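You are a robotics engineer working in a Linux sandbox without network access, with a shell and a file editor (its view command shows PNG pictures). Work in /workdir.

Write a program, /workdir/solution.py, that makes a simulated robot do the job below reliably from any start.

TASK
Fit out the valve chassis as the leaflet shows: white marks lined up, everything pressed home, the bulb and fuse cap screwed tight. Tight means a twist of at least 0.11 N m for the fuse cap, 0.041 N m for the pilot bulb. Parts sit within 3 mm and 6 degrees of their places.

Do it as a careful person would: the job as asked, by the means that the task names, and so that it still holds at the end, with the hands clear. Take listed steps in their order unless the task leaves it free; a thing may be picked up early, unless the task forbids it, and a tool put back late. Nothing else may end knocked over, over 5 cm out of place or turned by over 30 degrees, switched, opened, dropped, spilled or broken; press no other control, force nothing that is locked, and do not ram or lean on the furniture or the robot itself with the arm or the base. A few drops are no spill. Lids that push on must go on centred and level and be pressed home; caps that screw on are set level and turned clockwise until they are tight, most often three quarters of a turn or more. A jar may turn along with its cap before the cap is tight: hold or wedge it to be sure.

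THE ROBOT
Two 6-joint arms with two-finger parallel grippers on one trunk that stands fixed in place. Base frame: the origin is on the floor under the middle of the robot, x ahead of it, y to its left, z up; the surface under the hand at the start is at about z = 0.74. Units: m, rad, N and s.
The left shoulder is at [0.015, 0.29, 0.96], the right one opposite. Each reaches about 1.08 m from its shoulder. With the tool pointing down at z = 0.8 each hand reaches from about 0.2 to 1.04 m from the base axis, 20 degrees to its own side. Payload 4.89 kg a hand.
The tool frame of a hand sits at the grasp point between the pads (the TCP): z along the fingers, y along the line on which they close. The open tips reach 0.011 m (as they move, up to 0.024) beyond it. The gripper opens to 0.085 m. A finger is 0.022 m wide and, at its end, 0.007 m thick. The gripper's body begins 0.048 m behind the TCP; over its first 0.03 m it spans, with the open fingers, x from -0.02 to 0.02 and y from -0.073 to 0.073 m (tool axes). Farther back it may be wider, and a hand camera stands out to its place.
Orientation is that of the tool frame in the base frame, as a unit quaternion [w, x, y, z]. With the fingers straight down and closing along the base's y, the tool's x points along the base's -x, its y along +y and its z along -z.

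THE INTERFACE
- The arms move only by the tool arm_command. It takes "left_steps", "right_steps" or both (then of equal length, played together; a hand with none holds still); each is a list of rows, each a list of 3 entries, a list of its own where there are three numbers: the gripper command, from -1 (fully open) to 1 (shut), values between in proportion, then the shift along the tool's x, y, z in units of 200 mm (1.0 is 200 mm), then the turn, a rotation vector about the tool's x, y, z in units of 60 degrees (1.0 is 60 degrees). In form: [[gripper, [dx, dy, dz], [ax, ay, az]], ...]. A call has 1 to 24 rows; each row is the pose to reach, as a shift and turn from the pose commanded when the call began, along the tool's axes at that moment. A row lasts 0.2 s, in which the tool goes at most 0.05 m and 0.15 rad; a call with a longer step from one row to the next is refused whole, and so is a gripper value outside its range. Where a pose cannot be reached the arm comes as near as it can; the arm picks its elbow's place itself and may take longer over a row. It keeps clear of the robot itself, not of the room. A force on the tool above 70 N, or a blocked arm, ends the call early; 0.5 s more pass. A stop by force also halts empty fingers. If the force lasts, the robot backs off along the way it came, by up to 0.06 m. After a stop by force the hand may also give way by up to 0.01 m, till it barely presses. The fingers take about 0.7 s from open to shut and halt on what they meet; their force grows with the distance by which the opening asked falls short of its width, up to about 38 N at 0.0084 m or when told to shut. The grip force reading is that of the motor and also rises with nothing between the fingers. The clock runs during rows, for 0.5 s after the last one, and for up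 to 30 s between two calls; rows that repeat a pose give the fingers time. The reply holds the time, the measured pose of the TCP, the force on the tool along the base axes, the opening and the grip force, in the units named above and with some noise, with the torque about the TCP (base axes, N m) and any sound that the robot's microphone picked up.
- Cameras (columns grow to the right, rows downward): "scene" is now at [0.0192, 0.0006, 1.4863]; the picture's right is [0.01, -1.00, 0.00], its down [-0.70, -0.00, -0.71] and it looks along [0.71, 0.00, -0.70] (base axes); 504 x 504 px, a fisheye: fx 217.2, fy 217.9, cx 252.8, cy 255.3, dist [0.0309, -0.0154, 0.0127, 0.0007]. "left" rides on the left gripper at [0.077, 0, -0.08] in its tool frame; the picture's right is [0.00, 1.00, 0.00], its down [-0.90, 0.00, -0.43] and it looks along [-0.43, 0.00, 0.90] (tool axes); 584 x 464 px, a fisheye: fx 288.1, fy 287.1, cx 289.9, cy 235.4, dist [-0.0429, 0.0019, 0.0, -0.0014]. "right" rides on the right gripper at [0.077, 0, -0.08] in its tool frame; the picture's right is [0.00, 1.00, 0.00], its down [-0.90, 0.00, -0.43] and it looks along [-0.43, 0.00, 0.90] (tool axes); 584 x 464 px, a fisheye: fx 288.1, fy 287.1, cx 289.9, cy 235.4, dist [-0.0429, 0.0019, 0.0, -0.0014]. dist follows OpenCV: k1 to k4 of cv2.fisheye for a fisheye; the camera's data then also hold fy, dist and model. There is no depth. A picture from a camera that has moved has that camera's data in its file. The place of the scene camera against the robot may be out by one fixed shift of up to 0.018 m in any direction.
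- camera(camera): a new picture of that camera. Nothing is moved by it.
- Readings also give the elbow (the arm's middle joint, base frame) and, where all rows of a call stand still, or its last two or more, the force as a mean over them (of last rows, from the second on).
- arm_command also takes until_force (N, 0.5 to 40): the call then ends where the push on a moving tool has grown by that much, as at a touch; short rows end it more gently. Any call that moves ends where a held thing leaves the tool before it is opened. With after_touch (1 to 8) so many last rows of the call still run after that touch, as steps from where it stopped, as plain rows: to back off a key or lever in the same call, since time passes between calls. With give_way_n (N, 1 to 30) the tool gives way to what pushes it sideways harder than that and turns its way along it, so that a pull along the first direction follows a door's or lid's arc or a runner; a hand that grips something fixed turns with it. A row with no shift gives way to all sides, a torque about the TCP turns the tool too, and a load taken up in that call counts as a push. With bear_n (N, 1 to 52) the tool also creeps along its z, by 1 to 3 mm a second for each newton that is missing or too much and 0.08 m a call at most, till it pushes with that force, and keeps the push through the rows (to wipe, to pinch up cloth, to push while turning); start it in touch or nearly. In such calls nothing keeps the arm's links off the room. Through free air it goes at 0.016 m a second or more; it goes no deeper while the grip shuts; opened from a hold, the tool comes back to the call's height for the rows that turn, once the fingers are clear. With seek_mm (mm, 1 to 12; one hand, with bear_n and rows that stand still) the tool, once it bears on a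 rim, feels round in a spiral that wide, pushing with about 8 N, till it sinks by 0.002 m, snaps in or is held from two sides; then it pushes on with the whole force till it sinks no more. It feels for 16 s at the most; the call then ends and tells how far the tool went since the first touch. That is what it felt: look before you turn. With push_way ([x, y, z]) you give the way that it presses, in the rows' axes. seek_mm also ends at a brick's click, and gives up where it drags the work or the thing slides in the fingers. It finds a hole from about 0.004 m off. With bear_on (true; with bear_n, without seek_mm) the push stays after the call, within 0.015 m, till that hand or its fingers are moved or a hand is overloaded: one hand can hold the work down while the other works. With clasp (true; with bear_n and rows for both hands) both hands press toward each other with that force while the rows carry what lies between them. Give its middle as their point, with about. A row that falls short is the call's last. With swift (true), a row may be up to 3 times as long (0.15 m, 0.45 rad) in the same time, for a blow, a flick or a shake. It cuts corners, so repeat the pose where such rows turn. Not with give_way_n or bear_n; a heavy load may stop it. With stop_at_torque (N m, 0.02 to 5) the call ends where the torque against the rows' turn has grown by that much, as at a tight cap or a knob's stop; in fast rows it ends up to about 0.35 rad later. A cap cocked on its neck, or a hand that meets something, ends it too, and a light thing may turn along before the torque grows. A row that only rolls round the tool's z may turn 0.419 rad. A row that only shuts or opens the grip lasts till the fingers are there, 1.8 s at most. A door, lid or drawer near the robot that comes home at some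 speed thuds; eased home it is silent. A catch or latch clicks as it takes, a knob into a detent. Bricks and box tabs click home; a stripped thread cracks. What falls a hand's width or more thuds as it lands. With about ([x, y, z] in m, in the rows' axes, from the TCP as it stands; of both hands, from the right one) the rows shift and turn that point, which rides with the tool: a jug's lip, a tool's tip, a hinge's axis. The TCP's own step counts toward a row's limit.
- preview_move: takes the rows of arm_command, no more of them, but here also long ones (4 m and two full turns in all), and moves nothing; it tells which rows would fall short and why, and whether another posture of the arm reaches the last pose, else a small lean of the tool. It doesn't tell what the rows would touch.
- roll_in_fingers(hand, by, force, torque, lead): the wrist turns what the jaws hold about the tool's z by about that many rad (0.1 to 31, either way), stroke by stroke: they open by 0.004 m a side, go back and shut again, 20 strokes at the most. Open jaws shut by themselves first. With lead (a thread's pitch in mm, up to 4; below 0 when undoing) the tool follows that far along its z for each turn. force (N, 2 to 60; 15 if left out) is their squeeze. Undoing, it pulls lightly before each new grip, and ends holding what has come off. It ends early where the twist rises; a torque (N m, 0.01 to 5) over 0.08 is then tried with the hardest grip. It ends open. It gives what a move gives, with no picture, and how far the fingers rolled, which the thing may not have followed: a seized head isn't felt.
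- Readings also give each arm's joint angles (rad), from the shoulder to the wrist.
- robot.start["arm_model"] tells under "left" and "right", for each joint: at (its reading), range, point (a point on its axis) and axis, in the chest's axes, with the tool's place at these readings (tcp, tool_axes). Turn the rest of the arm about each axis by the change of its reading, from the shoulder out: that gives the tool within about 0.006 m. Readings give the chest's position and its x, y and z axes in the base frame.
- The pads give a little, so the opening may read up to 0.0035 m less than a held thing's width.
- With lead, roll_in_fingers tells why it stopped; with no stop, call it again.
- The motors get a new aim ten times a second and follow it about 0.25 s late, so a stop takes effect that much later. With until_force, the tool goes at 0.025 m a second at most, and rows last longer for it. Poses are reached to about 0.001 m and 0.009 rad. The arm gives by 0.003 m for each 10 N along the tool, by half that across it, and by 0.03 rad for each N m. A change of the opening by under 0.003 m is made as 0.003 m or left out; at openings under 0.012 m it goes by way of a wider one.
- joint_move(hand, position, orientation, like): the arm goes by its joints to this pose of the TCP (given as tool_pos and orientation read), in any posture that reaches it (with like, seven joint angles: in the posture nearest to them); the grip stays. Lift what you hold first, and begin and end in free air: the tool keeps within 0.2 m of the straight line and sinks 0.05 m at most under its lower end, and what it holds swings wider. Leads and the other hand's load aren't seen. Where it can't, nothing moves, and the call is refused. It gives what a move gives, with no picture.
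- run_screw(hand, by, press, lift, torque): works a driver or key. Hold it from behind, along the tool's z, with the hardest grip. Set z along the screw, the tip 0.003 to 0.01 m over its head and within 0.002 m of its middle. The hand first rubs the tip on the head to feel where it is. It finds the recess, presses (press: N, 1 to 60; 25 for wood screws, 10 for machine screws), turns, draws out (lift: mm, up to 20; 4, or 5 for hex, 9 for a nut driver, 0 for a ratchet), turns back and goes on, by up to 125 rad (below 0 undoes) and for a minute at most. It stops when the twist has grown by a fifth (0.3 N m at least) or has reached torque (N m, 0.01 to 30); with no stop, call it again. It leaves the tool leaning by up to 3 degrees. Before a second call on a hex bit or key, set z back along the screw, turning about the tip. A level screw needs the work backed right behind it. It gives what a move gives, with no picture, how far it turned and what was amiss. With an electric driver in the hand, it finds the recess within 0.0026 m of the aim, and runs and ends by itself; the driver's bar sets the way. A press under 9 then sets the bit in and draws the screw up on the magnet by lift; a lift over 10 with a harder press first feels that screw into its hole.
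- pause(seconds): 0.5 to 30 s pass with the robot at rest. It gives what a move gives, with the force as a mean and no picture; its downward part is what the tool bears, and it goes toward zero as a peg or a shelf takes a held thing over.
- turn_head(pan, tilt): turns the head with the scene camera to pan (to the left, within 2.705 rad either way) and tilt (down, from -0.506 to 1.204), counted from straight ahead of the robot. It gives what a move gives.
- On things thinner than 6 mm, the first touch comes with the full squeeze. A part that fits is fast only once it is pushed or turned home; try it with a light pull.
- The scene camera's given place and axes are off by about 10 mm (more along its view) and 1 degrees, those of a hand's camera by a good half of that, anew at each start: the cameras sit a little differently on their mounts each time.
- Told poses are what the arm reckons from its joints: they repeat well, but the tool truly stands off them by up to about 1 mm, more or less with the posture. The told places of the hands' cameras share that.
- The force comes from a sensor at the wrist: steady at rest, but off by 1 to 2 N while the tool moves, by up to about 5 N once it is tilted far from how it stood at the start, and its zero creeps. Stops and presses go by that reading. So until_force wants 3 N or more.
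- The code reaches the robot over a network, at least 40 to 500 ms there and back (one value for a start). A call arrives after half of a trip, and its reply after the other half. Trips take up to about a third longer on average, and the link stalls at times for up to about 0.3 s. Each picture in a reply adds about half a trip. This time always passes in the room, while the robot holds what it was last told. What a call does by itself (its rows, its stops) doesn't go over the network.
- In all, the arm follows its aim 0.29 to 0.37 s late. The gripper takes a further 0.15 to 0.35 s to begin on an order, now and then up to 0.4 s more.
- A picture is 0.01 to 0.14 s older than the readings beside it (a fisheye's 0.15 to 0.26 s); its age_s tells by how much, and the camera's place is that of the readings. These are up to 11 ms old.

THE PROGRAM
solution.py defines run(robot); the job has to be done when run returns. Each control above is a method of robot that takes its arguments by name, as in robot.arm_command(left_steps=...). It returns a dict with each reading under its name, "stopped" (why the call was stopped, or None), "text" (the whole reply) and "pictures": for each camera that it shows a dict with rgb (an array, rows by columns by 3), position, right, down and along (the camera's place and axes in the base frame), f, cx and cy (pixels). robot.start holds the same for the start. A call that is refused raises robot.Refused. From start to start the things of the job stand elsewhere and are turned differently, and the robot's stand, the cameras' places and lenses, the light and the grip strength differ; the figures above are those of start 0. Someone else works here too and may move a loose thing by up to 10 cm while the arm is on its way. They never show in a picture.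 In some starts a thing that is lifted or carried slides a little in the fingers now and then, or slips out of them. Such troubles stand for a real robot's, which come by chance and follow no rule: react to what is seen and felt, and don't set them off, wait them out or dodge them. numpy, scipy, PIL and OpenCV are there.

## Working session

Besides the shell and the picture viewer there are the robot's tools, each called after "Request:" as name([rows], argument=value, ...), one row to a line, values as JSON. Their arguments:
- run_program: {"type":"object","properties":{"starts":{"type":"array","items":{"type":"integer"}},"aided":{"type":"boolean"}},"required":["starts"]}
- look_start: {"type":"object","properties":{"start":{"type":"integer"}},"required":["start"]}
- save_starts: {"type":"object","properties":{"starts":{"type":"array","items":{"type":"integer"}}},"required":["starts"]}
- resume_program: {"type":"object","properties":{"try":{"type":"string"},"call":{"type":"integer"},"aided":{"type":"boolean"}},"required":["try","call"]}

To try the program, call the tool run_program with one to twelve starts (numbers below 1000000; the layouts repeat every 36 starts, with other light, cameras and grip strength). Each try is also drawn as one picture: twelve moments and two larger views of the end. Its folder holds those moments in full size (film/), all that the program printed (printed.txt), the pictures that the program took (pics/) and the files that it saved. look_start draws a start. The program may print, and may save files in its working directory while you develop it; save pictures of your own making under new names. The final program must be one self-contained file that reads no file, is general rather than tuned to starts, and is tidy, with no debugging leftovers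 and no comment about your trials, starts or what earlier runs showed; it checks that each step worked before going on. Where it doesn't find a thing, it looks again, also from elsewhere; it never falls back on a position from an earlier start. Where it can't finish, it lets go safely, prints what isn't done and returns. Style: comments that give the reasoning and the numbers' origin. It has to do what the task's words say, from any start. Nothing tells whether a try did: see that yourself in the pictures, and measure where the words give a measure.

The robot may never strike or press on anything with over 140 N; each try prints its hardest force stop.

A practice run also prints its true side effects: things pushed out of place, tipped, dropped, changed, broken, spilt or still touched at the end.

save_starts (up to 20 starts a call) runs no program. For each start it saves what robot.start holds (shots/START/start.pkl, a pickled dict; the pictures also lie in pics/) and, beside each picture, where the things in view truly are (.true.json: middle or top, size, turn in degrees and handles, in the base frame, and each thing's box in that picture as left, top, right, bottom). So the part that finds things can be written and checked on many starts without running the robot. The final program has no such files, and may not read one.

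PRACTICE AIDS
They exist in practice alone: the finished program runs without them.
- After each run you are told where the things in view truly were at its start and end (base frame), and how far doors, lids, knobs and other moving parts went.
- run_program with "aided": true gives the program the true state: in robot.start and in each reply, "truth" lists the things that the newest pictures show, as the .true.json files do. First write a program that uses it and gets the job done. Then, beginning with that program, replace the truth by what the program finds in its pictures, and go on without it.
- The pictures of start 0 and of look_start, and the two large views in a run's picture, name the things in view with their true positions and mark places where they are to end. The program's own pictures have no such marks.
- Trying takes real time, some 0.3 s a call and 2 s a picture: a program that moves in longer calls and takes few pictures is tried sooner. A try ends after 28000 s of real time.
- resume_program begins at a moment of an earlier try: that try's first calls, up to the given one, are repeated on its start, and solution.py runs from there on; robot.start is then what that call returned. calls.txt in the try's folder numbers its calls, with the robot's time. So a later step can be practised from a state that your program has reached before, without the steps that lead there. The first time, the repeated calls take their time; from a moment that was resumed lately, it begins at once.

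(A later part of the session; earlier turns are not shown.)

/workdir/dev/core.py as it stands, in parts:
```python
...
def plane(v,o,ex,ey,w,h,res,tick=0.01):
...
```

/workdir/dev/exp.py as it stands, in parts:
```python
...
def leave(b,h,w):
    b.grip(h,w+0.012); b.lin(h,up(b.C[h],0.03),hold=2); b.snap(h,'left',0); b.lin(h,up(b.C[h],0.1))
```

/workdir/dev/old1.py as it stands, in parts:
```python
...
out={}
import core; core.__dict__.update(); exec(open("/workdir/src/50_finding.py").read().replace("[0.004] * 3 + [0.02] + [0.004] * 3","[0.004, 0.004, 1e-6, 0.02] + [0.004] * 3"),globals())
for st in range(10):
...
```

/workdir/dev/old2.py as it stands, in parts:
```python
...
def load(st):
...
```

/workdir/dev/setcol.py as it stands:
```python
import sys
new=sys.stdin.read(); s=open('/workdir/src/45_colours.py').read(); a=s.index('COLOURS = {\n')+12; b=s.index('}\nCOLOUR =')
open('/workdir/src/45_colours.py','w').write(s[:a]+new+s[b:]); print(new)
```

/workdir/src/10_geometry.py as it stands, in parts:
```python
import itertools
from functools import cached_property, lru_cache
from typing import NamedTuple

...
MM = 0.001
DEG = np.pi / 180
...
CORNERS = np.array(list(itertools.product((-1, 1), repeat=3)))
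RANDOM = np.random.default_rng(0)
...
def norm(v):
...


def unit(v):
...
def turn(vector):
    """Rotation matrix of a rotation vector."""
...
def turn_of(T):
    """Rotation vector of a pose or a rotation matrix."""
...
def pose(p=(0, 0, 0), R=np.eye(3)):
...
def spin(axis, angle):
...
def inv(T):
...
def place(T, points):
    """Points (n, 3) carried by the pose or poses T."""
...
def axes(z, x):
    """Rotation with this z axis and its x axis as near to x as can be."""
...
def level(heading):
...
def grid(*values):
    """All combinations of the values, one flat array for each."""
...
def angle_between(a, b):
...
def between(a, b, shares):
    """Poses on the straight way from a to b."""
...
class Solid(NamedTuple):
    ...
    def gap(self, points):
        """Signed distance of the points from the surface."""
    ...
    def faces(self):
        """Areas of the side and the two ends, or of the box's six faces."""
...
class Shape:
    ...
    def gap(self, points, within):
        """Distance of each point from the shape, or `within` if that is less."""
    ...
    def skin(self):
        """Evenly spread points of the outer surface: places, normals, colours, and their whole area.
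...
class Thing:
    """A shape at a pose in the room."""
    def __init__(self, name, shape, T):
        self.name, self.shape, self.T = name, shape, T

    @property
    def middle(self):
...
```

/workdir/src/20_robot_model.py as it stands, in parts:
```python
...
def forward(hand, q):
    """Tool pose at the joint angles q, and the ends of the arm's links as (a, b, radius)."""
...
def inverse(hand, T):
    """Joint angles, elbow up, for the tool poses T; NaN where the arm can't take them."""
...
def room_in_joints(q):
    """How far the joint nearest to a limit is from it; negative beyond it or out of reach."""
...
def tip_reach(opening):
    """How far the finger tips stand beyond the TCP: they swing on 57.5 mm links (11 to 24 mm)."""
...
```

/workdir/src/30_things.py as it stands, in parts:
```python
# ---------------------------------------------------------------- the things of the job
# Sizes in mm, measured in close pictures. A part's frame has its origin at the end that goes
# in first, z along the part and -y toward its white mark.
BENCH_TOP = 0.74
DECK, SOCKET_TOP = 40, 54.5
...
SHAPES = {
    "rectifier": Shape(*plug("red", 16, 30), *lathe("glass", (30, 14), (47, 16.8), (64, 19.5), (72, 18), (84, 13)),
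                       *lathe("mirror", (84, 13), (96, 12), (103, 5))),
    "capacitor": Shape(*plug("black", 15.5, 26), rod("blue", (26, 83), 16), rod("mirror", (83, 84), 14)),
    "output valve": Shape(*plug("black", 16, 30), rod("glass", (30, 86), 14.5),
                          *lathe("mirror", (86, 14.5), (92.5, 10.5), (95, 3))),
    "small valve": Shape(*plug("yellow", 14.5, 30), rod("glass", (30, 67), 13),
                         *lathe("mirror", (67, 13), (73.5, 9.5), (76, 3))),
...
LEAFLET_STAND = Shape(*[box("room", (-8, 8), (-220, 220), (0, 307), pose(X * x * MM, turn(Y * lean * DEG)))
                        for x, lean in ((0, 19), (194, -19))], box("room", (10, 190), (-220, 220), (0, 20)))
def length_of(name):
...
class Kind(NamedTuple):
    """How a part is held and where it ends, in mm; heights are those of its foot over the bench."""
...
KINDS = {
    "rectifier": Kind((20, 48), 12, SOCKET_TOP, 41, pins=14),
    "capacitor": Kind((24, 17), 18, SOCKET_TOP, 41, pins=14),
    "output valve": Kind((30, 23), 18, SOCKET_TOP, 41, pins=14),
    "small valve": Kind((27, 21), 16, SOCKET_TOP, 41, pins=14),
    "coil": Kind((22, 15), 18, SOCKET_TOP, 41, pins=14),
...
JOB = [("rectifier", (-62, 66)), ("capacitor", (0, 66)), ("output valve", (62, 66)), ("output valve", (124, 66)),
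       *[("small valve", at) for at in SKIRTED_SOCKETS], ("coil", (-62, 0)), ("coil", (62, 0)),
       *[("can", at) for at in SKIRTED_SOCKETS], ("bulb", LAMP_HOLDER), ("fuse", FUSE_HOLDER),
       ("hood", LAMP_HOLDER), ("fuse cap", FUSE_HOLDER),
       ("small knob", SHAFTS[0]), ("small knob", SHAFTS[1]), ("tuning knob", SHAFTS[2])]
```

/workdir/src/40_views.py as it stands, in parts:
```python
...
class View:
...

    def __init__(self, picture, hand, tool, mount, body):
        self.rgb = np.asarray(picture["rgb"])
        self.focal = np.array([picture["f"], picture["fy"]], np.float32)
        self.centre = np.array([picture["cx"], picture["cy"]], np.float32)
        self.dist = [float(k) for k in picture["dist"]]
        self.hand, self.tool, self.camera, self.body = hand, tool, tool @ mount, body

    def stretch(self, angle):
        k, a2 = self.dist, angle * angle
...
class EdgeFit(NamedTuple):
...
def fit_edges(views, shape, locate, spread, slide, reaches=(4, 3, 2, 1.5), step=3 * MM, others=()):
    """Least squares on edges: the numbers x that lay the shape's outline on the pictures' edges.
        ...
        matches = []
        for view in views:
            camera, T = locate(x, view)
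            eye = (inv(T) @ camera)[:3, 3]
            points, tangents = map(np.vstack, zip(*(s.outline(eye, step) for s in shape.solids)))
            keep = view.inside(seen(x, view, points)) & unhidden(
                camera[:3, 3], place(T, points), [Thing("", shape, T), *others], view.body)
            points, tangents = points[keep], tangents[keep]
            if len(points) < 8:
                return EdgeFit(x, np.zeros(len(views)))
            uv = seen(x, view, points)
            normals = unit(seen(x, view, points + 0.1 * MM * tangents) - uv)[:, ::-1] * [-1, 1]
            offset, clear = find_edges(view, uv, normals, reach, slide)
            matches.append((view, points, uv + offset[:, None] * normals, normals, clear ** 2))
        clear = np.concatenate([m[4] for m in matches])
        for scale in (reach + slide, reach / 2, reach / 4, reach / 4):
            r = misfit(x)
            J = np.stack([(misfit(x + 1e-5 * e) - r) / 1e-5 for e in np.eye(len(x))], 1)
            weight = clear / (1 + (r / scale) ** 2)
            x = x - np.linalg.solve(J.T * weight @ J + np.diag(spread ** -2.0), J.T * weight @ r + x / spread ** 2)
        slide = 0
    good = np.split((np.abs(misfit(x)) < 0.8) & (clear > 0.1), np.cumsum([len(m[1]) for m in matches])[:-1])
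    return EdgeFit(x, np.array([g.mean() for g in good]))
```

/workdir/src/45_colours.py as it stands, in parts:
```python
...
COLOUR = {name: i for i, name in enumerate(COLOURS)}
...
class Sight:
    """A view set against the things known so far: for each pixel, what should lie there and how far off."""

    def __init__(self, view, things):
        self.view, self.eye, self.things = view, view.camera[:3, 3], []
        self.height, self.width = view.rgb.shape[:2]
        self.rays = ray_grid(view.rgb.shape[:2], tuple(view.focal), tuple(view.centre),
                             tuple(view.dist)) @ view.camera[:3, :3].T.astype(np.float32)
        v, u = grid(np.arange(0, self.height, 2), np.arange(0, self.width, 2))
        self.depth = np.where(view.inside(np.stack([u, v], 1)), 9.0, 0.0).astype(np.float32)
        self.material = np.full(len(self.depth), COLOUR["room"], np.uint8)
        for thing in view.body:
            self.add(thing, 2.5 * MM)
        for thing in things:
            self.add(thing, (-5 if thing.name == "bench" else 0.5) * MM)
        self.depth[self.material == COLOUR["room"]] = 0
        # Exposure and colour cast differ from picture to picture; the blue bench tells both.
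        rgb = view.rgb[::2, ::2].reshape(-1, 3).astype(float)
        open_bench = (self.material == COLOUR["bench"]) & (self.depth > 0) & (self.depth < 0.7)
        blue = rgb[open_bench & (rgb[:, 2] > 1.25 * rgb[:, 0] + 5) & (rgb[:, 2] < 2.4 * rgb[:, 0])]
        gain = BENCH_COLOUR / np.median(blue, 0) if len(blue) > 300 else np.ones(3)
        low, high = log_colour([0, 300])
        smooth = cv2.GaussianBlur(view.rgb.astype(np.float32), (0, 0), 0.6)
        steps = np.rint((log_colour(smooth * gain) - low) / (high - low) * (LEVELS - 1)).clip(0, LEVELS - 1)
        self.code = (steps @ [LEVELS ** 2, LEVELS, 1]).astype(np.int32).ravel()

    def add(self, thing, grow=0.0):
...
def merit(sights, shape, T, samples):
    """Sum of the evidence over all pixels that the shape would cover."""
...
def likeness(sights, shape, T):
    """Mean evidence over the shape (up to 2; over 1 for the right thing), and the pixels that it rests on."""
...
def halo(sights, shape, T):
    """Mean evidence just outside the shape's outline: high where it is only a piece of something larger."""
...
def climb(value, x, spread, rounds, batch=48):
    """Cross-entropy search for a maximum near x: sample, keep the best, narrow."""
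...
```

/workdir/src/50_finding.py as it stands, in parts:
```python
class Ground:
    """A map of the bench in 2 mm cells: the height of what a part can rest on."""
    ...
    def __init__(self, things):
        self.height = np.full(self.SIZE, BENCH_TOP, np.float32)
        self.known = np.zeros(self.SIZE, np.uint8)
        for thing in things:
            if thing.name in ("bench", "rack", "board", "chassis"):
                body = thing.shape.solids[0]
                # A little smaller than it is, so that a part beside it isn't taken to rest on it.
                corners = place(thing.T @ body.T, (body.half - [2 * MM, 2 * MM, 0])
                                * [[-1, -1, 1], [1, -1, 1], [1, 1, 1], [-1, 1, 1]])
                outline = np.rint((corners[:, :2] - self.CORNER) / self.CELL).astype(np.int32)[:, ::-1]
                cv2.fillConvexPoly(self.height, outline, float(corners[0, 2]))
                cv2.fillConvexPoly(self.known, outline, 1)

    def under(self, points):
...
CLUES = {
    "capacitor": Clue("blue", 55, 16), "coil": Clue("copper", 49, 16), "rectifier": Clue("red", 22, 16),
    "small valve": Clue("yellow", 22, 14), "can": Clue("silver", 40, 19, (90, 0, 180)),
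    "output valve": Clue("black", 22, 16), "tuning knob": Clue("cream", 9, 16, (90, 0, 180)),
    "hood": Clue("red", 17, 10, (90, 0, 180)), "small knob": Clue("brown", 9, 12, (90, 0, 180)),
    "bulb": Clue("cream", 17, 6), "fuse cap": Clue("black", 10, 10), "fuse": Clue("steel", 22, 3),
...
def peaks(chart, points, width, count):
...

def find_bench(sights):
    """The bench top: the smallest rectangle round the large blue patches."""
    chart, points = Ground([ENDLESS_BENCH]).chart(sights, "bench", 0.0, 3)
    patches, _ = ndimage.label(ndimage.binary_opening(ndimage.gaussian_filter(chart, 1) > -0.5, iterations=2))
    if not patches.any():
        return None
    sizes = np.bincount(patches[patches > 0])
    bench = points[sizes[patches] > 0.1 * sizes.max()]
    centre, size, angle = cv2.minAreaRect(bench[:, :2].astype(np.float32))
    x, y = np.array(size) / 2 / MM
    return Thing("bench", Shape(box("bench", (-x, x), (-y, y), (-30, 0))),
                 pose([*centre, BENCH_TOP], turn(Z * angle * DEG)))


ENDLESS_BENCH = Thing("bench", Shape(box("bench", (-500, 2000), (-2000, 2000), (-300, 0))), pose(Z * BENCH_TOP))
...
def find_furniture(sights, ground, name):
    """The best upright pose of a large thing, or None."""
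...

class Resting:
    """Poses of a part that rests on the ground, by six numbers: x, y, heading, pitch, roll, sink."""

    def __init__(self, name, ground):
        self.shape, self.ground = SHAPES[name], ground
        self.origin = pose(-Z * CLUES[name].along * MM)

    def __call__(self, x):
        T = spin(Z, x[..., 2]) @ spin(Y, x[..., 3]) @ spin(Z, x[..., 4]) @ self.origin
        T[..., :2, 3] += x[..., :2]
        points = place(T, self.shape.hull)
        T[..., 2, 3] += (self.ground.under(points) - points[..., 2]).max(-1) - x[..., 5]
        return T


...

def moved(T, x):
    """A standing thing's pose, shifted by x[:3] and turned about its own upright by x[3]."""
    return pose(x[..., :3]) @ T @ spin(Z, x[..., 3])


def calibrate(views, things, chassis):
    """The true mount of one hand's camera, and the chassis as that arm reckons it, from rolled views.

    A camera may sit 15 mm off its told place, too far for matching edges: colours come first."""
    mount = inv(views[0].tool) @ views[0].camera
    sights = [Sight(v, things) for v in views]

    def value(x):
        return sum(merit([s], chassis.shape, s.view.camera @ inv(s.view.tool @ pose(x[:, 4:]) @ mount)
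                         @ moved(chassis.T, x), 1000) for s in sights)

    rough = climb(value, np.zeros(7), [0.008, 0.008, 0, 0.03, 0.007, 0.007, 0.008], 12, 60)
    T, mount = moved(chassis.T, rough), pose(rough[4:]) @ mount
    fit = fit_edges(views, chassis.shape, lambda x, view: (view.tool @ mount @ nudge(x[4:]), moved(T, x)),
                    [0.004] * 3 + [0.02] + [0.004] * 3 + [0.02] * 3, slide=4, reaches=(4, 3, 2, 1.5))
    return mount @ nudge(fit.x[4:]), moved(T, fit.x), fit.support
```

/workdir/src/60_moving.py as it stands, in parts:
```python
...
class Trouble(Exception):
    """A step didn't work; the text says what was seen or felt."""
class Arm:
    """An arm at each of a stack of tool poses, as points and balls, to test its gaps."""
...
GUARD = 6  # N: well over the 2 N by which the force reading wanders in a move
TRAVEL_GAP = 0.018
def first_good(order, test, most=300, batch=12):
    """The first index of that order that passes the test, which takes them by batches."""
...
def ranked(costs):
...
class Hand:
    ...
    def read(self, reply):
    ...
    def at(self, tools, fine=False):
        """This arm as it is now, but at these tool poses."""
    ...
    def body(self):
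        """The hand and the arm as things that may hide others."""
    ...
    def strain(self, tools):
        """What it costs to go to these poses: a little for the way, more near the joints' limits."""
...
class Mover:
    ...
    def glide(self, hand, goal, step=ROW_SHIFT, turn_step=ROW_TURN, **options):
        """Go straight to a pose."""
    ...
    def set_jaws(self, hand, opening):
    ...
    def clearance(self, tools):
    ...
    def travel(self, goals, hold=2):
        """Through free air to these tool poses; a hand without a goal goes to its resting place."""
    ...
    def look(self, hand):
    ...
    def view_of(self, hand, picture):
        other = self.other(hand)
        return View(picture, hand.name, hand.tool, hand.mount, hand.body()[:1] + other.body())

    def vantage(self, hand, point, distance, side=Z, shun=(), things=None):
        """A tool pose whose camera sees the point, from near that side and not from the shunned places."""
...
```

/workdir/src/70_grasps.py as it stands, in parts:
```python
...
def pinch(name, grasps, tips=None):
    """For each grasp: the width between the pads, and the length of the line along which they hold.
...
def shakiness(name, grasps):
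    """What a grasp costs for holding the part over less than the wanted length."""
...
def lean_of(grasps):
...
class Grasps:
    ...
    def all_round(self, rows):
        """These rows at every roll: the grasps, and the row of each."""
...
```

```bash
cd /workdir; python - <<'E'
s=open('src/30_things.py').read()
s=s.replace('Kind((20, 48), 12,','Kind((48, 44), 12,')
open('src/30_things.py','w').write(s)
s=open('src/50_finding.py').read()
a=s.index('class Resting:'); b=s.index('def moved(T, x):')
s=s[:a]+'''def rested(name, ground, T, x):
    """The part at T, changed by six numbers (x, y, heading, pitch, roll, sink) and let down on the ground."""
    pivot = pose(Z * CLUES[name].along * MM)
    T = T @ pivot
    across = unit(np.cross(Z, T[..., :3, 2]))
    R = turn(x[..., 2:3] * Z) @ turn(x[..., 3:4] * across) @ T[..., :3, :3] @ turn(x[..., 4:5] * Z)
    T = pose(T[..., :3, 3] + x[..., :3] * [1, 1, 0], R) @ inv(pivot)
    points = place(T, SHAPES[name].hull)
    T[..., 2, 3] += (ground.under(points) - points[..., 2]).max(-1) - x[..., 5]
    return T


def adjusted(sights, ground, name, T, scale, samples):
    """The resting pose near T that fits the sights best."""
    shape, lying = SHAPES[name], abs(T[2, 2]) < 0.99
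    reach, centre = (CLUES[name].radius / 4 + 1) * MM, np.array([[0, 0, 0.45 * length_of(name)]])
    spread = scale * np.array([reach, reach, 0.2 * lying, 0.15 * lying, 0.15 * (name == "coil"), 0.7 * MM])
    # A part that stands in a hole stays as deep in it.
    start = np.array([0, 0, 0, 0, 0, 0 if lying else rested(name, ground, T, np.zeros(6))[2, 3] - T[2, 3]])

    def value(x):
        # Things come to lie with their weight low: each 0.4 mm of height costs a hundredth of the merit.
        poses = rested(name, ground, T, x)
        worth = merit(sights, shape, poses, samples)
        return worth - np.abs(worth).max() * (place(poses, centre)[:, 0, 2] + x[:, 5] + np.abs(x[:, 5] - start[5])) / 0.04

    return rested(name, ground, T, climb(value, start, spread, 5, 36))


class Marks(NamedTuple):
    like: float
    pixels: float
    around: float

    @property
    def worth(self):
        return self.like - 0.7 * max(self.around + 0.5, 0)


def marks(sights, name, T):
    return Marks(*likeness(sights, SHAPES[name], T), halo(sights, SHAPES[name], T))


def find_parts(sights, ground, name, count, near=None):
    """Up to count parts of this kind. Each is entered in the sights, so that nothing is found twice."""
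    shape, clue = SHAPES[name], CLUES[name]
    size = clue.radius * MM
    every = 1 if size < 8 * MM else 2
    chart, points = ground.chart(sights, clue.colour, max(size, 5 * MM), every, near)
    # The fuse comes standing in a well of its board, 12 mm deep.
    pitch, heading, sink = np.array([(p, h, 0) for p in clue.pitches for h in np.arange(0, 360 if p == 90 else 1, 22.5)]
                                    + [(0, 0, 12)] * (name == "fuse")).T
    attitudes = spin(Z, heading * DEG) @ spin(Y, pitch * DEG) @ pose(-Z * clue.along * MM)
    candidates = []
    for spot in peaks(chart, points, size / (every * ground.CELL), 2 * count + 3):
        facing = sorted((s for s in sights if s.faces(spot)), key=lambda s: norm(s.eye - spot))[:4]
        if not facing:
            continue
        tries = rested(name, ground, pose(spot) @ attitudes, np.outer(sink * MM, np.eye(6)[5]))
        values, along = merit(facing, shape, tries, 200), tries[:, :3, 2]
        first = values.argmax()
        for T in tries[[first, np.where(along @ along[first] < 0.3, values, -np.inf).argmax()]]:
            T = adjusted(facing, ground, name, T, 1, 200)
            if likeness(facing, shape, T)[0] > 0.2:
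                candidates.append((adjusted(facing, ground, name, T, 0.4, 600), facing))
    found = []
    while len(found) < count:
        # Two things can't be in one place.
        candidates = [(T, facing) for T, facing in candidates if not any(
            np.mean(thing.gap(place(T, shape.skin[0][:200]), 0.0) < -2.5 * MM) > 0.04
            for thing in facing[0].things if thing.name != "board")]
        scores = [marks(facing, name, T) for T, facing in candidates]
        ranks = [m.worth * min(m.pixels, 400 * clue.radius) ** 0.25 * (m.worth > 0.5 and m.pixels > 8 * clue.radius)
                 for m in scores]
        if max(ranks, default=0) <= 0:
            break
        found.append(Thing(name, shape, candidates.pop(np.argmax(ranks))[0]))
        for sight in sights:
            sight.add(found[-1], 1.5 * MM)
    return found


'''+s[b:]
s=s.replace("[0.004] * 3 + [0.02] + [0.004] * 3 + [0.02] * 3, slide=4, reaches=(4, 3, 2, 1.5))","[0.004, 0.004, 0.0002, 0.02] + [0.004] * 3 + [0.02] * 3, slide=4)")
s=s.replace('''(body.half - [2 * MM, 2 * MM, 0])
                                * [[-1, -1, 1], [1, -1, 1], [1, 1, 1], [-1, 1, 1]])''','''(body.half - [2 * MM, 2 * MM, 0]) * CORNERS[[1, 5, 7, 3]])''')
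open('src/50_finding.py','w').write(s)
s=open('src/45_colours.py').read()
s=s.replace("def __init__(self, view, things):\n        self.view, self.eye","def __init__(self, view, things, with_room=False):\n        self.view, self.eye")
s=s.replace('''        self.depth[self.material == COLOUR["room"]] = 0
''','''        if not with_room:
            self.depth[self.material == COLOUR["room"]] = 0
''')
open('src/45_colours.py','w').write(s)
E
cat > src/75_surveying.py <<'E'


# ---------------------------------------------------------------- keeping track of the bench

class Surveyor(Mover):
    """Finds the bench and what is on it, and keeps that knowledge fresh."""

    def __init__(self, robot):
        super().__init__(robot)
        self.chassis, self.ground = None, None
        self.loose = []  # the parts that lie about; like all else, they are in things as well
        self.wanted = Counter(name for name, _ in JOB)  # how many of each kind aren't fitted yet

    def forget(self, part):
        self.loose.remove(part)
        self.things.remove(part)

    def get_bearings(self):
        """Find the bench, the chassis and the leaflet from well in front of where things stand."""
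        views = [self.view_of(hand, self.robot.start["pictures"][hand.name]) for hand in self.hands]
        for x, y, z in ((0.52, 0.17, 1.05), (0.55, 0.35, 1.12), (0.6, 0.17, 1.15)):
            self.travel({h: pose([x, y * SIDE[h.name], z], axes(X / 5 - Z, -X)) for h in self.hands})
            views += [self.look(hand) for hand in self.hands]
            bench = find_bench(views)
            if bench is None:
                continue
            things = [bench]
            for name in ("chassis", "leaflet"):
                things.append(find_furniture([Sight(v, things) for v in views], Ground(things), name))
                if things[-1] is None:
                    break
            else:
                self.chassis, things[2].shape, self.things = things[1], LEAFLET_STAND, things
                return views
        raise Trouble("the chassis and the leaflet aren't both to be seen")

    def rolled_views(self, hand):
        """Views of the chassis that differ by a roll of the wrist alone, and a slanting one."""
        centre = self.chassis.T[:3, 3] + Z * DECK * MM
        slant, heading, distance = grid(np.arange(0, 41, 10) * DEG, np.arange(12) * 30 * DEG, [0.14, 0.17])
        away = level(heading) * np.sin(slant)[:, None] + np.outer(np.cos(slant), Z)
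        q = inverse(hand.name, pose(centre + away * distance[:, None], axes(-away, -X)))
        q = np.repeat(q[:, None], 4, 1)
        q[..., 5] = np.array([-135, -45, 45, 135]) * DEG
        tools = forward(hand.name, np.nan_to_num(q, nan=3.0))[0]
        best = first_good(ranked(hand.strain(tools).mean(1) + slant + distance), lambda batch: np.array(
            [hand.at(T).gaps(self.things, 0.04).min() > 0.035 for T in tools[batch]]), batch=1)
        if best is None:
            raise Trouble(f"the {hand.name} hand can't get over the chassis")
        self.travel({hand: tools[best, 0]})
        views = [self.look(hand)]
        for tool in tools[best, 1:]:
            self.roll_to(hand, tool)
            views.append(self.look(hand))
        return views + self.look_at({hand: centre}, 0.22, side=unit(Z - X + Y * SIDE[hand.name] / 2))

    def roll_to(self, hand, tool):
        """Rows that only roll may be three times as long as others."""
        angle = turn_of(inv(hand.aim) @ tool)[2]
        count = int(abs(angle) / 0.35) + 1
        if not self.play({hand: hand.aim @ spin(Z, angle * np.arange(1, count + 1) / count)}, hold=2):
            raise Trouble("stopped in a roll: " + self.reply["stopped"])

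    def look_at(self, points, distance, **wishes):
        """A view of each hand's point; both at once where the arms leave each other room."""
        goals = {hand: self.vantage(hand, point, distance, **wishes)[1] for hand, point in points.items()}
        goals = {hand: T for hand, T in goals.items() if T is not None}
        together = len(goals) == 2 and self.clearance([goals[h][None] for h in self.hands])[0] > 0.012
        views = []
        for group in [goals] if together else [{hand: T} for hand, T in goals.items()]:
            self.travel(group)
            views += [self.look(hand) for hand in group]
        return views

    def calibrate_cameras(self, earlier):
        """Find each camera's true mount, and bring both arms to one frame: that of the chassis they both see."""
        seen, views = {}, list(earlier)
        for hand in self.hands:
            own = []
            for _ in range(3):
                own += self.rolled_views(hand)
                mount, seen[hand], support = calibrate(own[-5:], self.things, self.chassis)
                if support.min() > 0.5:
                    break
                self.chassis.T = self.chassis_in(own[-5:]).T
            else:
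                raise Trouble(f"the {hand.name} camera's pictures don't fit the chassis")
            hand.mount, views = mount, views + own
        self.chassis.T = between(*seen.values(), [0.5])[0]
        self.chassis.T[2, 3] = BENCH_TOP
        for hand in self.hands:
            hand.offset = self.chassis.T[:3, 3] - seen[hand][:3, 3]
            hand.aim = pose(hand.offset) @ hand.aim
            for view in views:
                if view.hand == hand.name:
                    view.camera = pose(hand.offset) @ view.tool @ hand.mount
        return views

    def chassis_in(self, views):
        things = [t for t in self.things if t.name in ("bench", "leaflet")]
        chassis = find_furniture([Sight(v, things) for v in views], Ground(things), "chassis")
        if chassis is None:
            raise Trouble("the chassis isn't to be seen")
        return chassis

    def sweep(self, shift=(0, 0)):
        """Views from above of all the bench within reach of the chassis: they overlap by about half."""
        centre = self.chassis.T[:3, 3] + [*shift, 0.01]
        views = []
        for x, y in ((-0.15, 0.17), (-0.13, 0.4), (0.03, 0.42), (0.17, 0.4), (0.17, 0.22), (0.02, 0.22), (0.15, 0.06)):
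            views += self.look_at({h: centre + [x, y * SIDE[h.name], 0] for h in self.hands}, 0.25)
        return views

    def survey(self):
        views = self.calibrate_cameras(self.get_bearings())
        close = self.sweep()
        self.things[0] = find_bench(views[:4] + close) or self.things[0]
        sights = [Sight(v, self.things) for v in close + views[-10::2]]
        for name in ("rack", "board"):
            thing = find_furniture(sights, Ground(self.things[:2]), name)
            if thing:
                thing.T = fitted_upright([s.view for s in sights if norm(s.eye - thing.middle) < 0.33], thing,
                                         self.things)[0]
                self.things.append(thing)
                for sight in sights:
                    sight.add(thing, 0.5 * MM)
        self.ground = Ground(self.things)
        self.find_missing(sights)

    def find_missing(self, sights, near=None):
        held = [hand.part for hand in self.hands if hand.part]
        missing = self.wanted - Counter(part.name for part in self.loose + held)
        for name in CLUES:
            if missing[name]:
                found = find_parts(sights, self.ground, name, missing[name], near)
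                self.loose += found
                self.things += found

    def refresh(self, views, point, radius=0.11):
        """Check the loose parts near the point against fresh views; look there for those that are missing."""
        near = [part for name in CLUES for part in self.loose
                if part.name == name and norm(part.middle - point) < radius]
        sights = [Sight(v, [t for t in self.things if t not in near]) for v in views]
        for part in near:
            # A part that these views hardly show is left as it was.
            if marks(sights, part.name, part.T).pixels > 0.12 * part.shape.skin[3] * (290 / 0.2) ** 2:
                T = adjusted(sights, self.ground, part.name, part.T, 0.5, 600)
                if marks(sights, part.name, T).worth < 0.5:
                    self.forget(part)
                    continue
                part.T = T
            for sight in sights:
                sight.add(part, 1.5 * MM)
        self.find_missing(sights, (point, radius + 0.1))
E
python - <<'E'
s=open('/workdir/src/10_geometry.py').read()
s=s.replace("import itertools\n","import itertools\nfrom collections import Counter\n",1)
open('/workdir/src/10_geometry.py','w').write(s)
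s=open('/workdir/src/50_finding.py').read()
s=s.replace('''def find_bench(sights):
    """The bench top: the smallest rectangle round the large blue patches."""
''','''def find_bench(views):
    """The bench top: the smallest rectangle round the large blue patches."""
    sights = [Sight(v, [ENDLESS_BENCH]) for v in views]
    for sight in sights:
        sight.material[sight.material == COLOUR["bench"]] = COLOUR["room"]
''')
s=s.replace('''def calibrate(views''','''def fitted_upright(views, thing, things, spread=(0.003, 0.003, 1e-5, 0.03), slide=3):
    """A standing thing's pose by its edges, and the share of them that the views bear out."""
    fit = fit_edges(views, thing.shape, lambda x, view: (view.camera, moved(thing.T, x)), spread, slide,
                    others=[t for t in things if t is not thing and t.name != "bench"])
    return moved(thing.T, fit.x), fit.support.mean()


def calibrate(views''')
open('/workdir/src/50_finding.py','w').write(s)
s=open('/workdir/src/40_views.py').read()
s=s.replace('''            if len(points) < 8:
                return EdgeFit(x, np.zeros(len(views)))
''','''            if len(points) < 8:
                continue
''').replace('''        clear = np.concatenate([m[4] for m in matches])
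''','''        if not matches:
            return EdgeFit(x, np.zeros(1))
        clear = np.concatenate([m[4] for m in matches])
''')
open('/workdir/src/40_views.py','w').write(s)
E
cat > src/80_handling.py <<'E'


# ---------------------------------------------------------------- picking up, measuring, handing over

HAND_OVER = 1.0  # the cost of one hand-over, against which leans and shaky grasps are weighed
PLAY = 0.009  # room between each open pad and the part where nothing is in the way
SEAT_PLAY = 0.004  # and when letting go of it on the chassis
ROLLS = np.arange(0, 360, 15) * DEG


def backed(tools, distance):
    return tools @ pose(-Z * distance)


def crowding(gaps, least):
    """Cost of the gaps to all things: none from 6 mm on, and infinite under the least one."""
    return np.where(gaps.min(0) > least, np.sum(np.maximum(1 - gaps / 0.006, 0) ** 2, 0), np.inf)


class Handler(Surveyor):
    """Gets a part from wherever it lies into a measured grasp with which it can be put in."""

    def seat_of(self, name, at):
        return self.chassis.T @ pose(np.array([*at, KINDS[name].home]) * MM)

    def fitting_costs(self, hand, name, seat, grasps):
        """What it would cost this hand to put the part in with each of these grasps, as they stand to the seat."""
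        tools = seat @ grasps
        costs = hand.strain(tools) + shakiness(name, grasps) + (lean_of(grasps) / (22 * DEG)) ** 2
        costs[room_in_joints(inverse(hand.name, pose(Z * self.entry_of(name)) @ tools)) <= 0] = np.inf
        rows = np.flatnonzero(np.isfinite(costs))
        if len(rows):
            opening = pinch(name, grasps[rows])[0].max() + 2 * SEAT_PLAY
            costs[rows] += crowding(Arm(hand.name, tools[rows], opening).gaps(self.things, 0.006), 0.5 * MM)
        return costs

    @staticmethod
    def entry_of(name):
        """How far over its home a part is brought by the travel: a can has to clear its valve."""
        kind = KINDS[name]
        return (length_of("small valve") if name == "can" else (kind.touch - kind.home) * MM) + 0.03

    def final_costs(self, name, seat):
        """For each hand: the fitting cost of each final grasp (rows) at each roll (columns)."""
        table = grasps_of(name)
        grasps = table.all_round(table.final)[0]
        return {hand: self.fitting_costs(hand, name, seat, grasps).reshape(-1, len(table.rolls)) for hand in self.hands}

    def onward_costs(self, hand, name, finals):
        """For each row of the table: what it would still cost to get the part in, once this hand holds it so."""
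        table, kind, length = grasps_of(name), KINDS[name], length_of(name)
        own, other = finals[hand].min(), finals[self.other(hand)].min()

        def cramped(free):
            return np.where(free > 5 * MM + 0.25 * kind.depths[1] * MM,
                            1.5 * np.maximum(1 - free / ((kind.depths[0] + 3) * MM), 0), np.inf)

        top, foot = cramped(length - table.high), cramped(table.low - kind.pins * MM)
        costs = np.minimum(HAND_OVER + other + top, 2 * HAND_OVER + own + np.minimum(top, foot))
        # A keyed part's mark isn't known yet, so it can only be counted on to go in straight from above.
        direct = np.where((lean_of(table.tools[table.final]) > DEG) & (kind.pins > 0), np.inf, finals[hand].min(1))
        costs[table.final] = np.minimum(costs[table.final], direct)
        hides_mark = (kind.pins > 0) & (table.low < 0.022) & (table.high > 0.022)
        return costs + 0.3 * hides_mark

    def plan_pick(self, part, finals):
        """The cheapest way to pick this part up: cost, hand, grasp and opening. None if there is none."""
        table, plans = grasps_of(part.name), []
        grasps, row = table.all_round(np.ones(len(table.tools), bool))
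        tools = part.T @ grasps
        tilt = angle_between(tools[:, :3, 2], -Z)
        # The tips have to stay over what the part lies on, also as they swing down in closing.
        corners = np.array([[x, y, 0] for x in (-1, 1) for y in (-1, 1)]) * [PAD_HALF_WIDTH, 0.5, 0]
        tips = (corners * np.c_[np.ones(len(row)), table.width[row], np.ones(len(row))][:, None]
                + np.outer(tip_reach(table.width[row]), Z)[:, None])
        tips = place(tools, tips)
        keep = (tilt < 62 * DEG) & np.all(tips[..., 2] > self.ground.under(tips) + MM, 1)
        grasps, row, tools, tilt = grasps[keep], row[keep], tools[keep], tilt[keep]
        others = [t for t in self.things if t is not part]
        for hand in self.hands:
            costs = (table.cost[row] + self.onward_costs(hand, part.name, finals)[row] + hand.strain(tools)
                     + 0.5 * (tilt / (45 * DEG)) ** 2)
            costs[room_in_joints(inverse(hand.name, backed(tools, 0.07))) <= 0] = np.inf
            costs[room_in_joints(inverse(hand.name, pose(Z * 0.07) @ tools)) <= 0] = np.inf
            # Noise spreads the tests over unlike grasps, so that one blocked kind doesn't use them all up.
            order = ranked(costs + RANDOM.exponential(0.1, len(costs)))
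            for start in range(0, min(len(order), 1500), 60):
                batch = order[start:start + 60]
                if plans and costs[batch].min() > min(plans, key=lambda p: p[0])[0] - 0.05:
                    break
                for width in np.unique(table.width[row[batch]].round(3)):
                    alike = batch[table.width[row[batch]].round(3) == width]
                    shut = Arm(hand.name, tools[alike], width).gaps(others, 0.006)
                    alike, shut = alike[shut.min(0) > 0.8 * MM], shut[:, shut.min(0) > 0.8 * MM]
                    for play, price in ((PLAY, 0), (0.005, 0.2), (0.0025, 0.7)) if len(alike) else ():
                        way = np.concatenate([backed(tools[alike], d) for d in (0, 0.015, 0.04)])
                        gaps = Arm(hand.name, way, width + 2 * play).gaps(others, 0.006).reshape(len(shut), 3, -1)
                        total = costs[alike] + price + crowding(np.minimum(gaps.min(1), shut), 0.8 * MM)
                        if np.isfinite(total.min()):
                            plans.append((total.min(), hand, grasps[alike[total.argmin()]], width + 2 * play))
        return min(plans, key=lambda p: p[0], default=None)

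    def choose(self, name, finals):
        """The part of this kind that is easiest to pick up, with its plan."""
        plans = [(self.plan_pick(part, finals), part) for part in self.loose if part.name == name]
        plans = [p for p in plans if p[0]]
        if not plans:
            raise Trouble(f"no {name} lies where a hand can take it")
        return min(plans, key=lambda p: p[0][0])

    def pick_up(self, name, finals):
        (_, hand, grasp, _), part = self.choose(name, finals)
        # The first view is from the side of the grasp's own, so that the two together give depth.
        eye = (backed(part.T @ grasp, 0.07) @ hand.mount)[:3, 3]
        views = self.look_at({hand: part.middle}, 0.16, shun=[eye], things=[t for t in self.things if t is not part])
        self.refresh(views, part.middle)
        plan = part in self.loose and self.plan_pick(part, finals)
        if not plan:
            raise Trouble(f"the {name} isn't where it was seen")
        _, hand, grasp, hand.asked = plan
        self.travel({hand: backed(part.T @ grasp, 0.07)})
        views.append(self.look(hand))
        planned = part.T
        self.refresh(views[-1:], part.middle)
        if part not in self.loose or norm(place(inv(planned), part.middle[None])[0, :2]) > 0.006:
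            raise Trouble(f"the {name} has moved")
        part.T = self.located(part, views)
        tool = part.T @ grasp
        self.glide(hand, backed(tool, 0.04))
        if not self.glide(hand, tool, step=0.01, until_force=GUARD):
            short = norm(hand.tool[:3, 3] - tool[:3, 3])
            if short > 0.003:
                raise Trouble(f"the fingers met something {short / MM:.0f} mm short of the {name}")
            self.glide(hand, backed(hand.aim, 0.002))
        self.take(hand, part)
        self.forget(part)
        self.lift(hand, 0.07)
        return hand

    def located(self, part, views):
        """A lying part's pose by its edges in close views; by its colours alone where they are unclear."""
        others = [t for t in self.things if t is not part]
        rough = adjusted([Sight(v, others) for v in views], self.ground, part.name, part.T, 0.3, 900)
        pivot = pose(Z * length_of(part.name) / 2)

        def changed(x):
            return pose(x[:3]) @ rough @ pivot @ pose(R=turn(x[3:])) @ inv(pivot)

        tilt = 0.04 if abs(rough[2, 2]) < 0.99 else 1e-3
        fit = fit_edges(views, part.shape, lambda x, view: (view.camera, changed(x)),
                        [MM, MM, 0.2 * MM, tilt, tilt, 0.04], 1, (3, 2, 1.5), 1.5 * MM,
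                        [t for t in others if norm(t.middle - part.middle) < 0.2 and t.name != "bench"])
        return changed(fit.x) if fit.support.mean() > 0.45 else rough

    def take(self, hand, part):
        """Shut the jaws on the part and check by their opening that it is that part."""
        grip = inv(hand.tool) @ part.T
        width = pinch(part.name, inv(grip))[0]
        self.set_jaws(hand, 0)
        if not (width - 0.0065 < hand.opening < width + 0.003 and hand.opening > 1.5 * MM):
            raise Trouble(f"the jaws shut to {hand.opening / MM:.0f} mm on the {part.name} of {width / MM:.0f} mm")
        # The jaws bring the part into their middle plane.
        middle = place(grip, np.array([[0, 0, inv(grip)[2, 3]]]))[0] * [1, 0, 1]
        hand.part = part
        hand.grip = pose(middle, axes(grip[:3, 2] * [1, 0, 1], grip[:3, 0])) @ pose(-Z * inv(grip)[2, 3])

    def lift(self, hand, height):
        self.glide(hand, pose(Z * 0.012) @ hand.aim, step=0.006)
        self.glide(hand, pose(Z * (height - 0.012)) @ hand.aim, step=0.025)

    def meeting(self, hand, own, others, prices, gaze=None):
        """Where in the air a part's frame can be put so that both hands reach their poses in it.

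        own: this hand's poses. others: for each choice, with its price, the other hand's poses.
        gaze: for each choice, the way that a camera looks, which should be down at the bench.
        Gives the frame and the choice."""
        other, count = self.other(hand), 9000
        spots = self.chassis.T[:3, 3] + RANDOM.uniform([-0.22, -0.3, 0.11], [0.0, 0.3, 0.3], (count, 3))
        frames = pose(spots, Rotation.random(count, RANDOM).as_matrix())
        # Should the part fall: not far, on the bench rather than on the chassis, and well inside the bench's edge.
        costs = 3 * (spots[:, 2] - BENCH_TOP) + 0.3 * (self.ground.under(spots) > BENCH_TOP + 0.03)
        costs += 15 * np.maximum(self.things[0].gap(spots * [1, 1, 0] + [-0.1, 0, BENCH_TOP], 1.0), 0)

        def effort(arm, tools):
            wrists = tools[..., 2, 3] - HAND * tools[..., 2, 2]
            return np.mean(arm.strain(tools) + 10 * np.maximum(BENCH_TOP + 0.2 - wrists, 0), -1)

        costs += effort(hand, frames[:, None] @ own)
        best = ranked(costs)[:1000]
        frames = frames[best]
        costs = costs[best, None] + prices + effort(other, frames[:, None, None] @ others)
        if gaze is not None:
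            costs += 1.5 * np.maximum(0.65 + frames[:, 2, :3] @ gaze.T, 0)

        def good(batch):
            frame, choice = np.unravel_index(batch[0], costs.shape)
            a, b = hand.at(frames[frame] @ own), other.at(frames[frame] @ others[choice])
            balls = norm(a.balls[:, None, :, None] - b.balls[None, :, None]) - a.radii[:, None] - b.radii
            return np.array([min(balls.min(), a.gaps(self.things).min(), b.gaps(self.things).min()) > TRAVEL_GAP])

        best = first_good(ranked(costs.ravel()), good, batch=1)
        if best is None:
            raise Trouble("no place for the hands to meet")
        frame, choice = np.unravel_index(best, costs.shape)
        return frames[frame], choice

    def show(self, hand):
        """Four views of the held part by the other hand's camera, as the holding wrist rolls."""
        other = self.other(hand)
        other.asked = FULL_OPENING
        ends = place(hand.grip, np.outer([0, length_of(hand.part.name)], Z))
        own = spin(Z, np.array([-120, -60, 60, 120]) * DEG) @ pose(-Z * ends[:, 2].mean())
        side, beyond, distance, roll = grid([0, np.pi], np.array([12, 25]) * DEG, [0.11, 0.13, 0.16], ROLLS[::2])
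        away = level(side) * np.cos(beyond)[:, None] + np.outer(np.sin(beyond), Z)
        tools = (pose(away * distance[:, None], axes(-away, Z)) @ spin(Z, roll) @ spin(X, -12 * DEG) @ inv(other.mount))
        sweep = hand.at(spin(Z, np.arange(0, 241, 30) * DEG) @ own[0])
        sweep.balls = sweep.balls[:, :0]
        free = np.array([self.hand_gap(sweep, other.at(np.repeat(T[None], 9, 0))).min() > 0.015 for T in tools])
        frame, choice = self.meeting(hand, own, tools[free, None], 12 * distance[free], -away[free])
        own = frame @ own
        if hand.strain(own[-1]) < hand.strain(own[0]):
            own = own[::-1]
        self.travel({hand: own[0], other: frame @ tools[free][choice]})
        views = [self.look(other)]
        for tool in own[1:]:
            self.roll_to(hand, tool)
            views.append(self.look(other))
        return views

    def measure(self, hand):
        """Find how the part sits in the hand, and its mark if that shows."""
        for spread in (1, 2.5):
            views = self.show(hand)
            grip, support = grip_in(views, self.things, hand.part.name, hand.grip, spread)
            if support > 0.4:
                hand.grip = grip
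                break
        else:
            raise Trouble(f"the {hand.part.name} can't be made out in the {hand.name} hand")
        if KINDS[hand.part.name].pins:
            angle = mark_in(views, hand.part.name, hand.grip)
            if angle is not None:
                hand.grip, hand.part.marked = hand.grip @ spin(Z, angle), True

    def plan_hand_over(self, hand, grasps, costs):
        """Of these grasps, the cheapest few that the other hand can take and this one can then leave."""
        name, held = hand.part.name, inv(hand.grip)
        giver = Arm(hand.name, held[None], hand.opening + 2 * SEAT_PLAY + 3 * MM)
        holding = Arm(hand.name, held[None], hand.opening)
        order, found = ranked(costs + RANDOM.exponential(0.03, len(costs)))[:600], []
        for start in range(0, len(order), 60):
            batch = order[start:start + 60]
            width = pinch(name, grasps[batch])[0].max()
            gaps = np.min([self.hand_gap(a, Arm(hand.name, grasps[batch], w)) for a, w in
                           ((holding, width + 2 * 0.006), (holding, width), (giver, width))], 0)
            found += [(costs[i] + crowding(np.array([[gap]]), 1.5 * MM)[0], i) for i, gap in zip(batch, gaps)
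                      if gap > 1.5 * MM]
            if len(found) >= 20 and sorted(found)[10][0] < costs[batch[-1]]:
                break
        found = sorted(found)[:40]
        return np.array([cost for cost, _ in found]), grasps[[i for _, i in found]]

    @staticmethod
    def hand_gap(a, b, within=0.02):
        """The gap between two hands with their loads, leaving the arms out."""
        return np.min([shape.gap(place(inv(p.tools @ T), q.points), within).min(1)
                       for p, q in ((a, b), (b, a)) for shape, T in p.shapes], 0)

    def hand_over(self, hand, prices, grasps):
        other, part = self.other(hand), hand.part
        centre = pose(-Z * length_of(part.name) / 2)
        width = pinch(part.name, grasps)[0].max()
        other.asked = width + 2 * 0.006
        reach = 0.03 + min(max(KINDS[part.name].depths) * MM, 0.05)
        own = centre @ inv(hand.grip)
        frame, choice = self.meeting(hand, np.array([own, backed(own, 0.06)]),
                                     np.stack([backed(centre @ grasps, reach), centre @ grasps], 1), prices)
        self.travel({hand: frame @ own, other: backed(frame @ centre @ grasps[choice], reach)})
        part.T = hand.tool @ hand.grip
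        if not self.glide(other, part.T @ grasps[choice], step=0.01, until_force=GUARD):
            raise Trouble(f"the {other.name} hand met something on its way to the {part.name}")
        self.take(other, part)
        hand.part = None
        self.set_jaws(hand, hand.opening + 2 * SEAT_PLAY + 3 * MM)
        self.glide(hand, backed(hand.aim, 0.06), step=0.02)
        return other

    def make_ready(self, hand, seat, finals):
        """Measure and hand over until a hand can put the part in. Gives that hand and the seat's roll."""
        name, table = hand.part.name, grasps_of(hand.part.name)
        for handed in range(6):
            self.measure(hand)
            other, keyed = self.other(hand), KINDS[name].pins > 0
            rolls = ROLLS if not keyed else ROLLS[:int(hand.part.marked)]
            costs = self.fitting_costs(hand, name, seat, spin(Z, rolls) @ inv(hand.grip)) if len(rolls) else [np.inf]
            # Where the roll at the seat is free, or not known yet, a final grasp is as good at any roll.
            grasps = table.all_round(table.final)[0]
            across = finals[other] if hand.part.marked else finals[other].min(1, keepdims=True) + 0 * table.rolls
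            prices, grasps = self.plan_hand_over(hand, grasps, HAND_OVER + across.ravel())
            least = min(prices.min(initial=np.inf), 2 * HAND_OVER + finals[hand].min())
            if np.isfinite(min(costs)) and min(costs) < least + 0.5 * handed:
                return hand, rolls[np.argmin(costs)]
            if not len(prices) or prices.min() > least + 0.3:
                grasps, row = table.all_round(~table.final)
                onward = self.onward_costs(other, name, finals)
                prices, grasps = self.plan_hand_over(hand, grasps, table.cost[row] + onward[row])
            if not len(prices):
                break
            hand = self.hand_over(hand, prices, grasps)
        raise Trouble(f"no grasp of the {name} will do to put it in")
E
cat > src/55_in_hand.py <<'E'


# ---------------------------------------------------------------- a part in a hand

def grip_in(views, things, name, grip, spread):
    """The part's pose in the holding tool's frame, and the share of its edges that the views bear out.

    The holder rolls between the views and the camera stays. So the pictures also tell how far the
    two arms' reckonings disagree, and that error drops out."""
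    shape, length = SHAPES[name], length_of(name)
    station = np.clip(inv(grip)[2, 3], 0, length)
    pivot = grip @ pose(Z * station)

    def changed(x, pivot):
        return pose(x[..., :3] + pivot[:3, 3], turn(x[..., 3:6]) @ pivot[:3, :3]) @ pose(-Z * station)

    sights = [Sight(v, things, with_room=True) for v in views]

    def value(x):
        return sum(merit([s], shape, s.view.holder @ changed(x, pivot), 500) for s in sights)

    # Between flat pads a part can slide along them and swing about the line on which they close.
    x = climb(value, np.zeros(6), spread * np.array([2.5 * MM, 0.3 * MM, 2.5 * MM, 0.01, 0.08, 0.01]), 7)
    pivot = changed(x, pivot) @ pose(Z * station)
    fit = fit_edges(views, shape, lambda x, view: (pose(x[6:]) @ view.camera, view.holder @ changed(x, pivot)),
                    [2 * MM, MM, 2 * MM, 0.03, 0.05, 0.03] + [0.3 * MM] * 3, 2, (3, 2, 1.5, 1.5), 1.2 * MM)
    return changed(fit.x, pivot), fit.support.mean()


def mark_in(views, name, grip):
    return None
E
python - <<'E'
s=open('/workdir/src/40_views.py').read()
s=s.replace('''    def __init__(self, picture, hand, tool, mount, body):''','''    def __init__(self, picture, hand, tool, mount, body, holder=None):''')
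s=s.replace('''tool @ mount, body
''','''tool @ mount, body
        self.holder = holder  # the other hand's tool pose
''',1)
open('/workdir/src/40_views.py','w').write(s)
s=open('/workdir/src/60_moving.py').read()
s=s.replace("hand.body()[:1] + other.body())","hand.body()[:1] + other.body(), other.tool)")
open('/workdir/src/60_moving.py','w').write(s)
s=open('/workdir/src/10_geometry.py').read()
s=s.replace('''        self.name, self.shape, self.T = name, shape, T
''','''        self.name, self.shape, self.T = name, shape, T
        self.marked = False  # whether its white mark has been seen, so that its roll is known
''',1)
open('/workdir/src/10_geometry.py','w').write(s)
s=open('/workdir/src/80_handling.py').read()
s=s.replace("        sweep.balls = sweep.balls[:, :0]\n","")
open('/workdir/src/80_handling.py','w').write(s)
E
python -c "
import sys; sys.path.insert(0,'dev')
from core import *
for st in (0,1,2,3,7,14):
    t=json.load(open(_f:=sorted(__import__('glob').glob(f'shots/{st}/pics/*scene*.true.json'))[0])); t=t if isinstance(t,list) else t.get('things',t)
    print([(x['centre']) for x in t if 'chassis' in x['name']], t[0])
"
```

```text
[[0.783, -0.07, 0.787]] {'name': 'valve chassis', 'centre': [0.783, -0.07, 0.787], 'size': [0.336, 0.2, 0.095], 'yaw': -90.0, 'tilt': 0, 'foot_top_z': [0.74, 0.835], 'box': [232, 227, 304, 265]}
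[[0.831, -0.121, 0.787]] {'name': 'valve chassis', 'centre': [0.831, -0.121, 0.787], 'size': [0.336, 0.2, 0.095], 'yaw': -90.0, 'tilt': 0, 'foot_top_z': [0.74, 0.835], 'box': [237, 211, 306, 248]}
[[0.783, -0.02, 0.787]] {'name': 'valve chassis', 'centre': [0.783, -0.02, 0.787], 'size': [0.336, 0.2, 0.095], 'yaw': -90.0, 'tilt': 0, 'foot_top_z': [0.74, 0.835], 'box': [166, 255, 242, 306]}
[[0.68, 0.024, 0.787]] {'name': 'valve chassis', 'centre': [0.68, 0.024, 0.787], 'size': [0.336, 0.2, 0.095], 'yaw': 180.0, 'tilt': 0, 'foot_top_z': [0.74, 0.835], 'box': [233, 177, 283, 244]}
[[0.733, -0.12, 0.787]] {'name': 'valve chassis', 'centre': [0.733, -0.12, 0.787], 'size': [0.336, 0.2, 0.095], 'yaw': -90.0, 'tilt': 0, 'foot_top_z': [0.74, 0.835], 'box': [192, 191, 271, 236]}
[[0.761, -0.053, 0.787]] {'name': 'valve chassis', 'centre': [0.761, -0.053, 0.787], 'size': [0.336, 0.2, 0.095], 'yaw': -177.0, 'tilt': 0, 'foot_top_z': [0.74, 0.835], 'box': [263, 222, 309, 285]}
```

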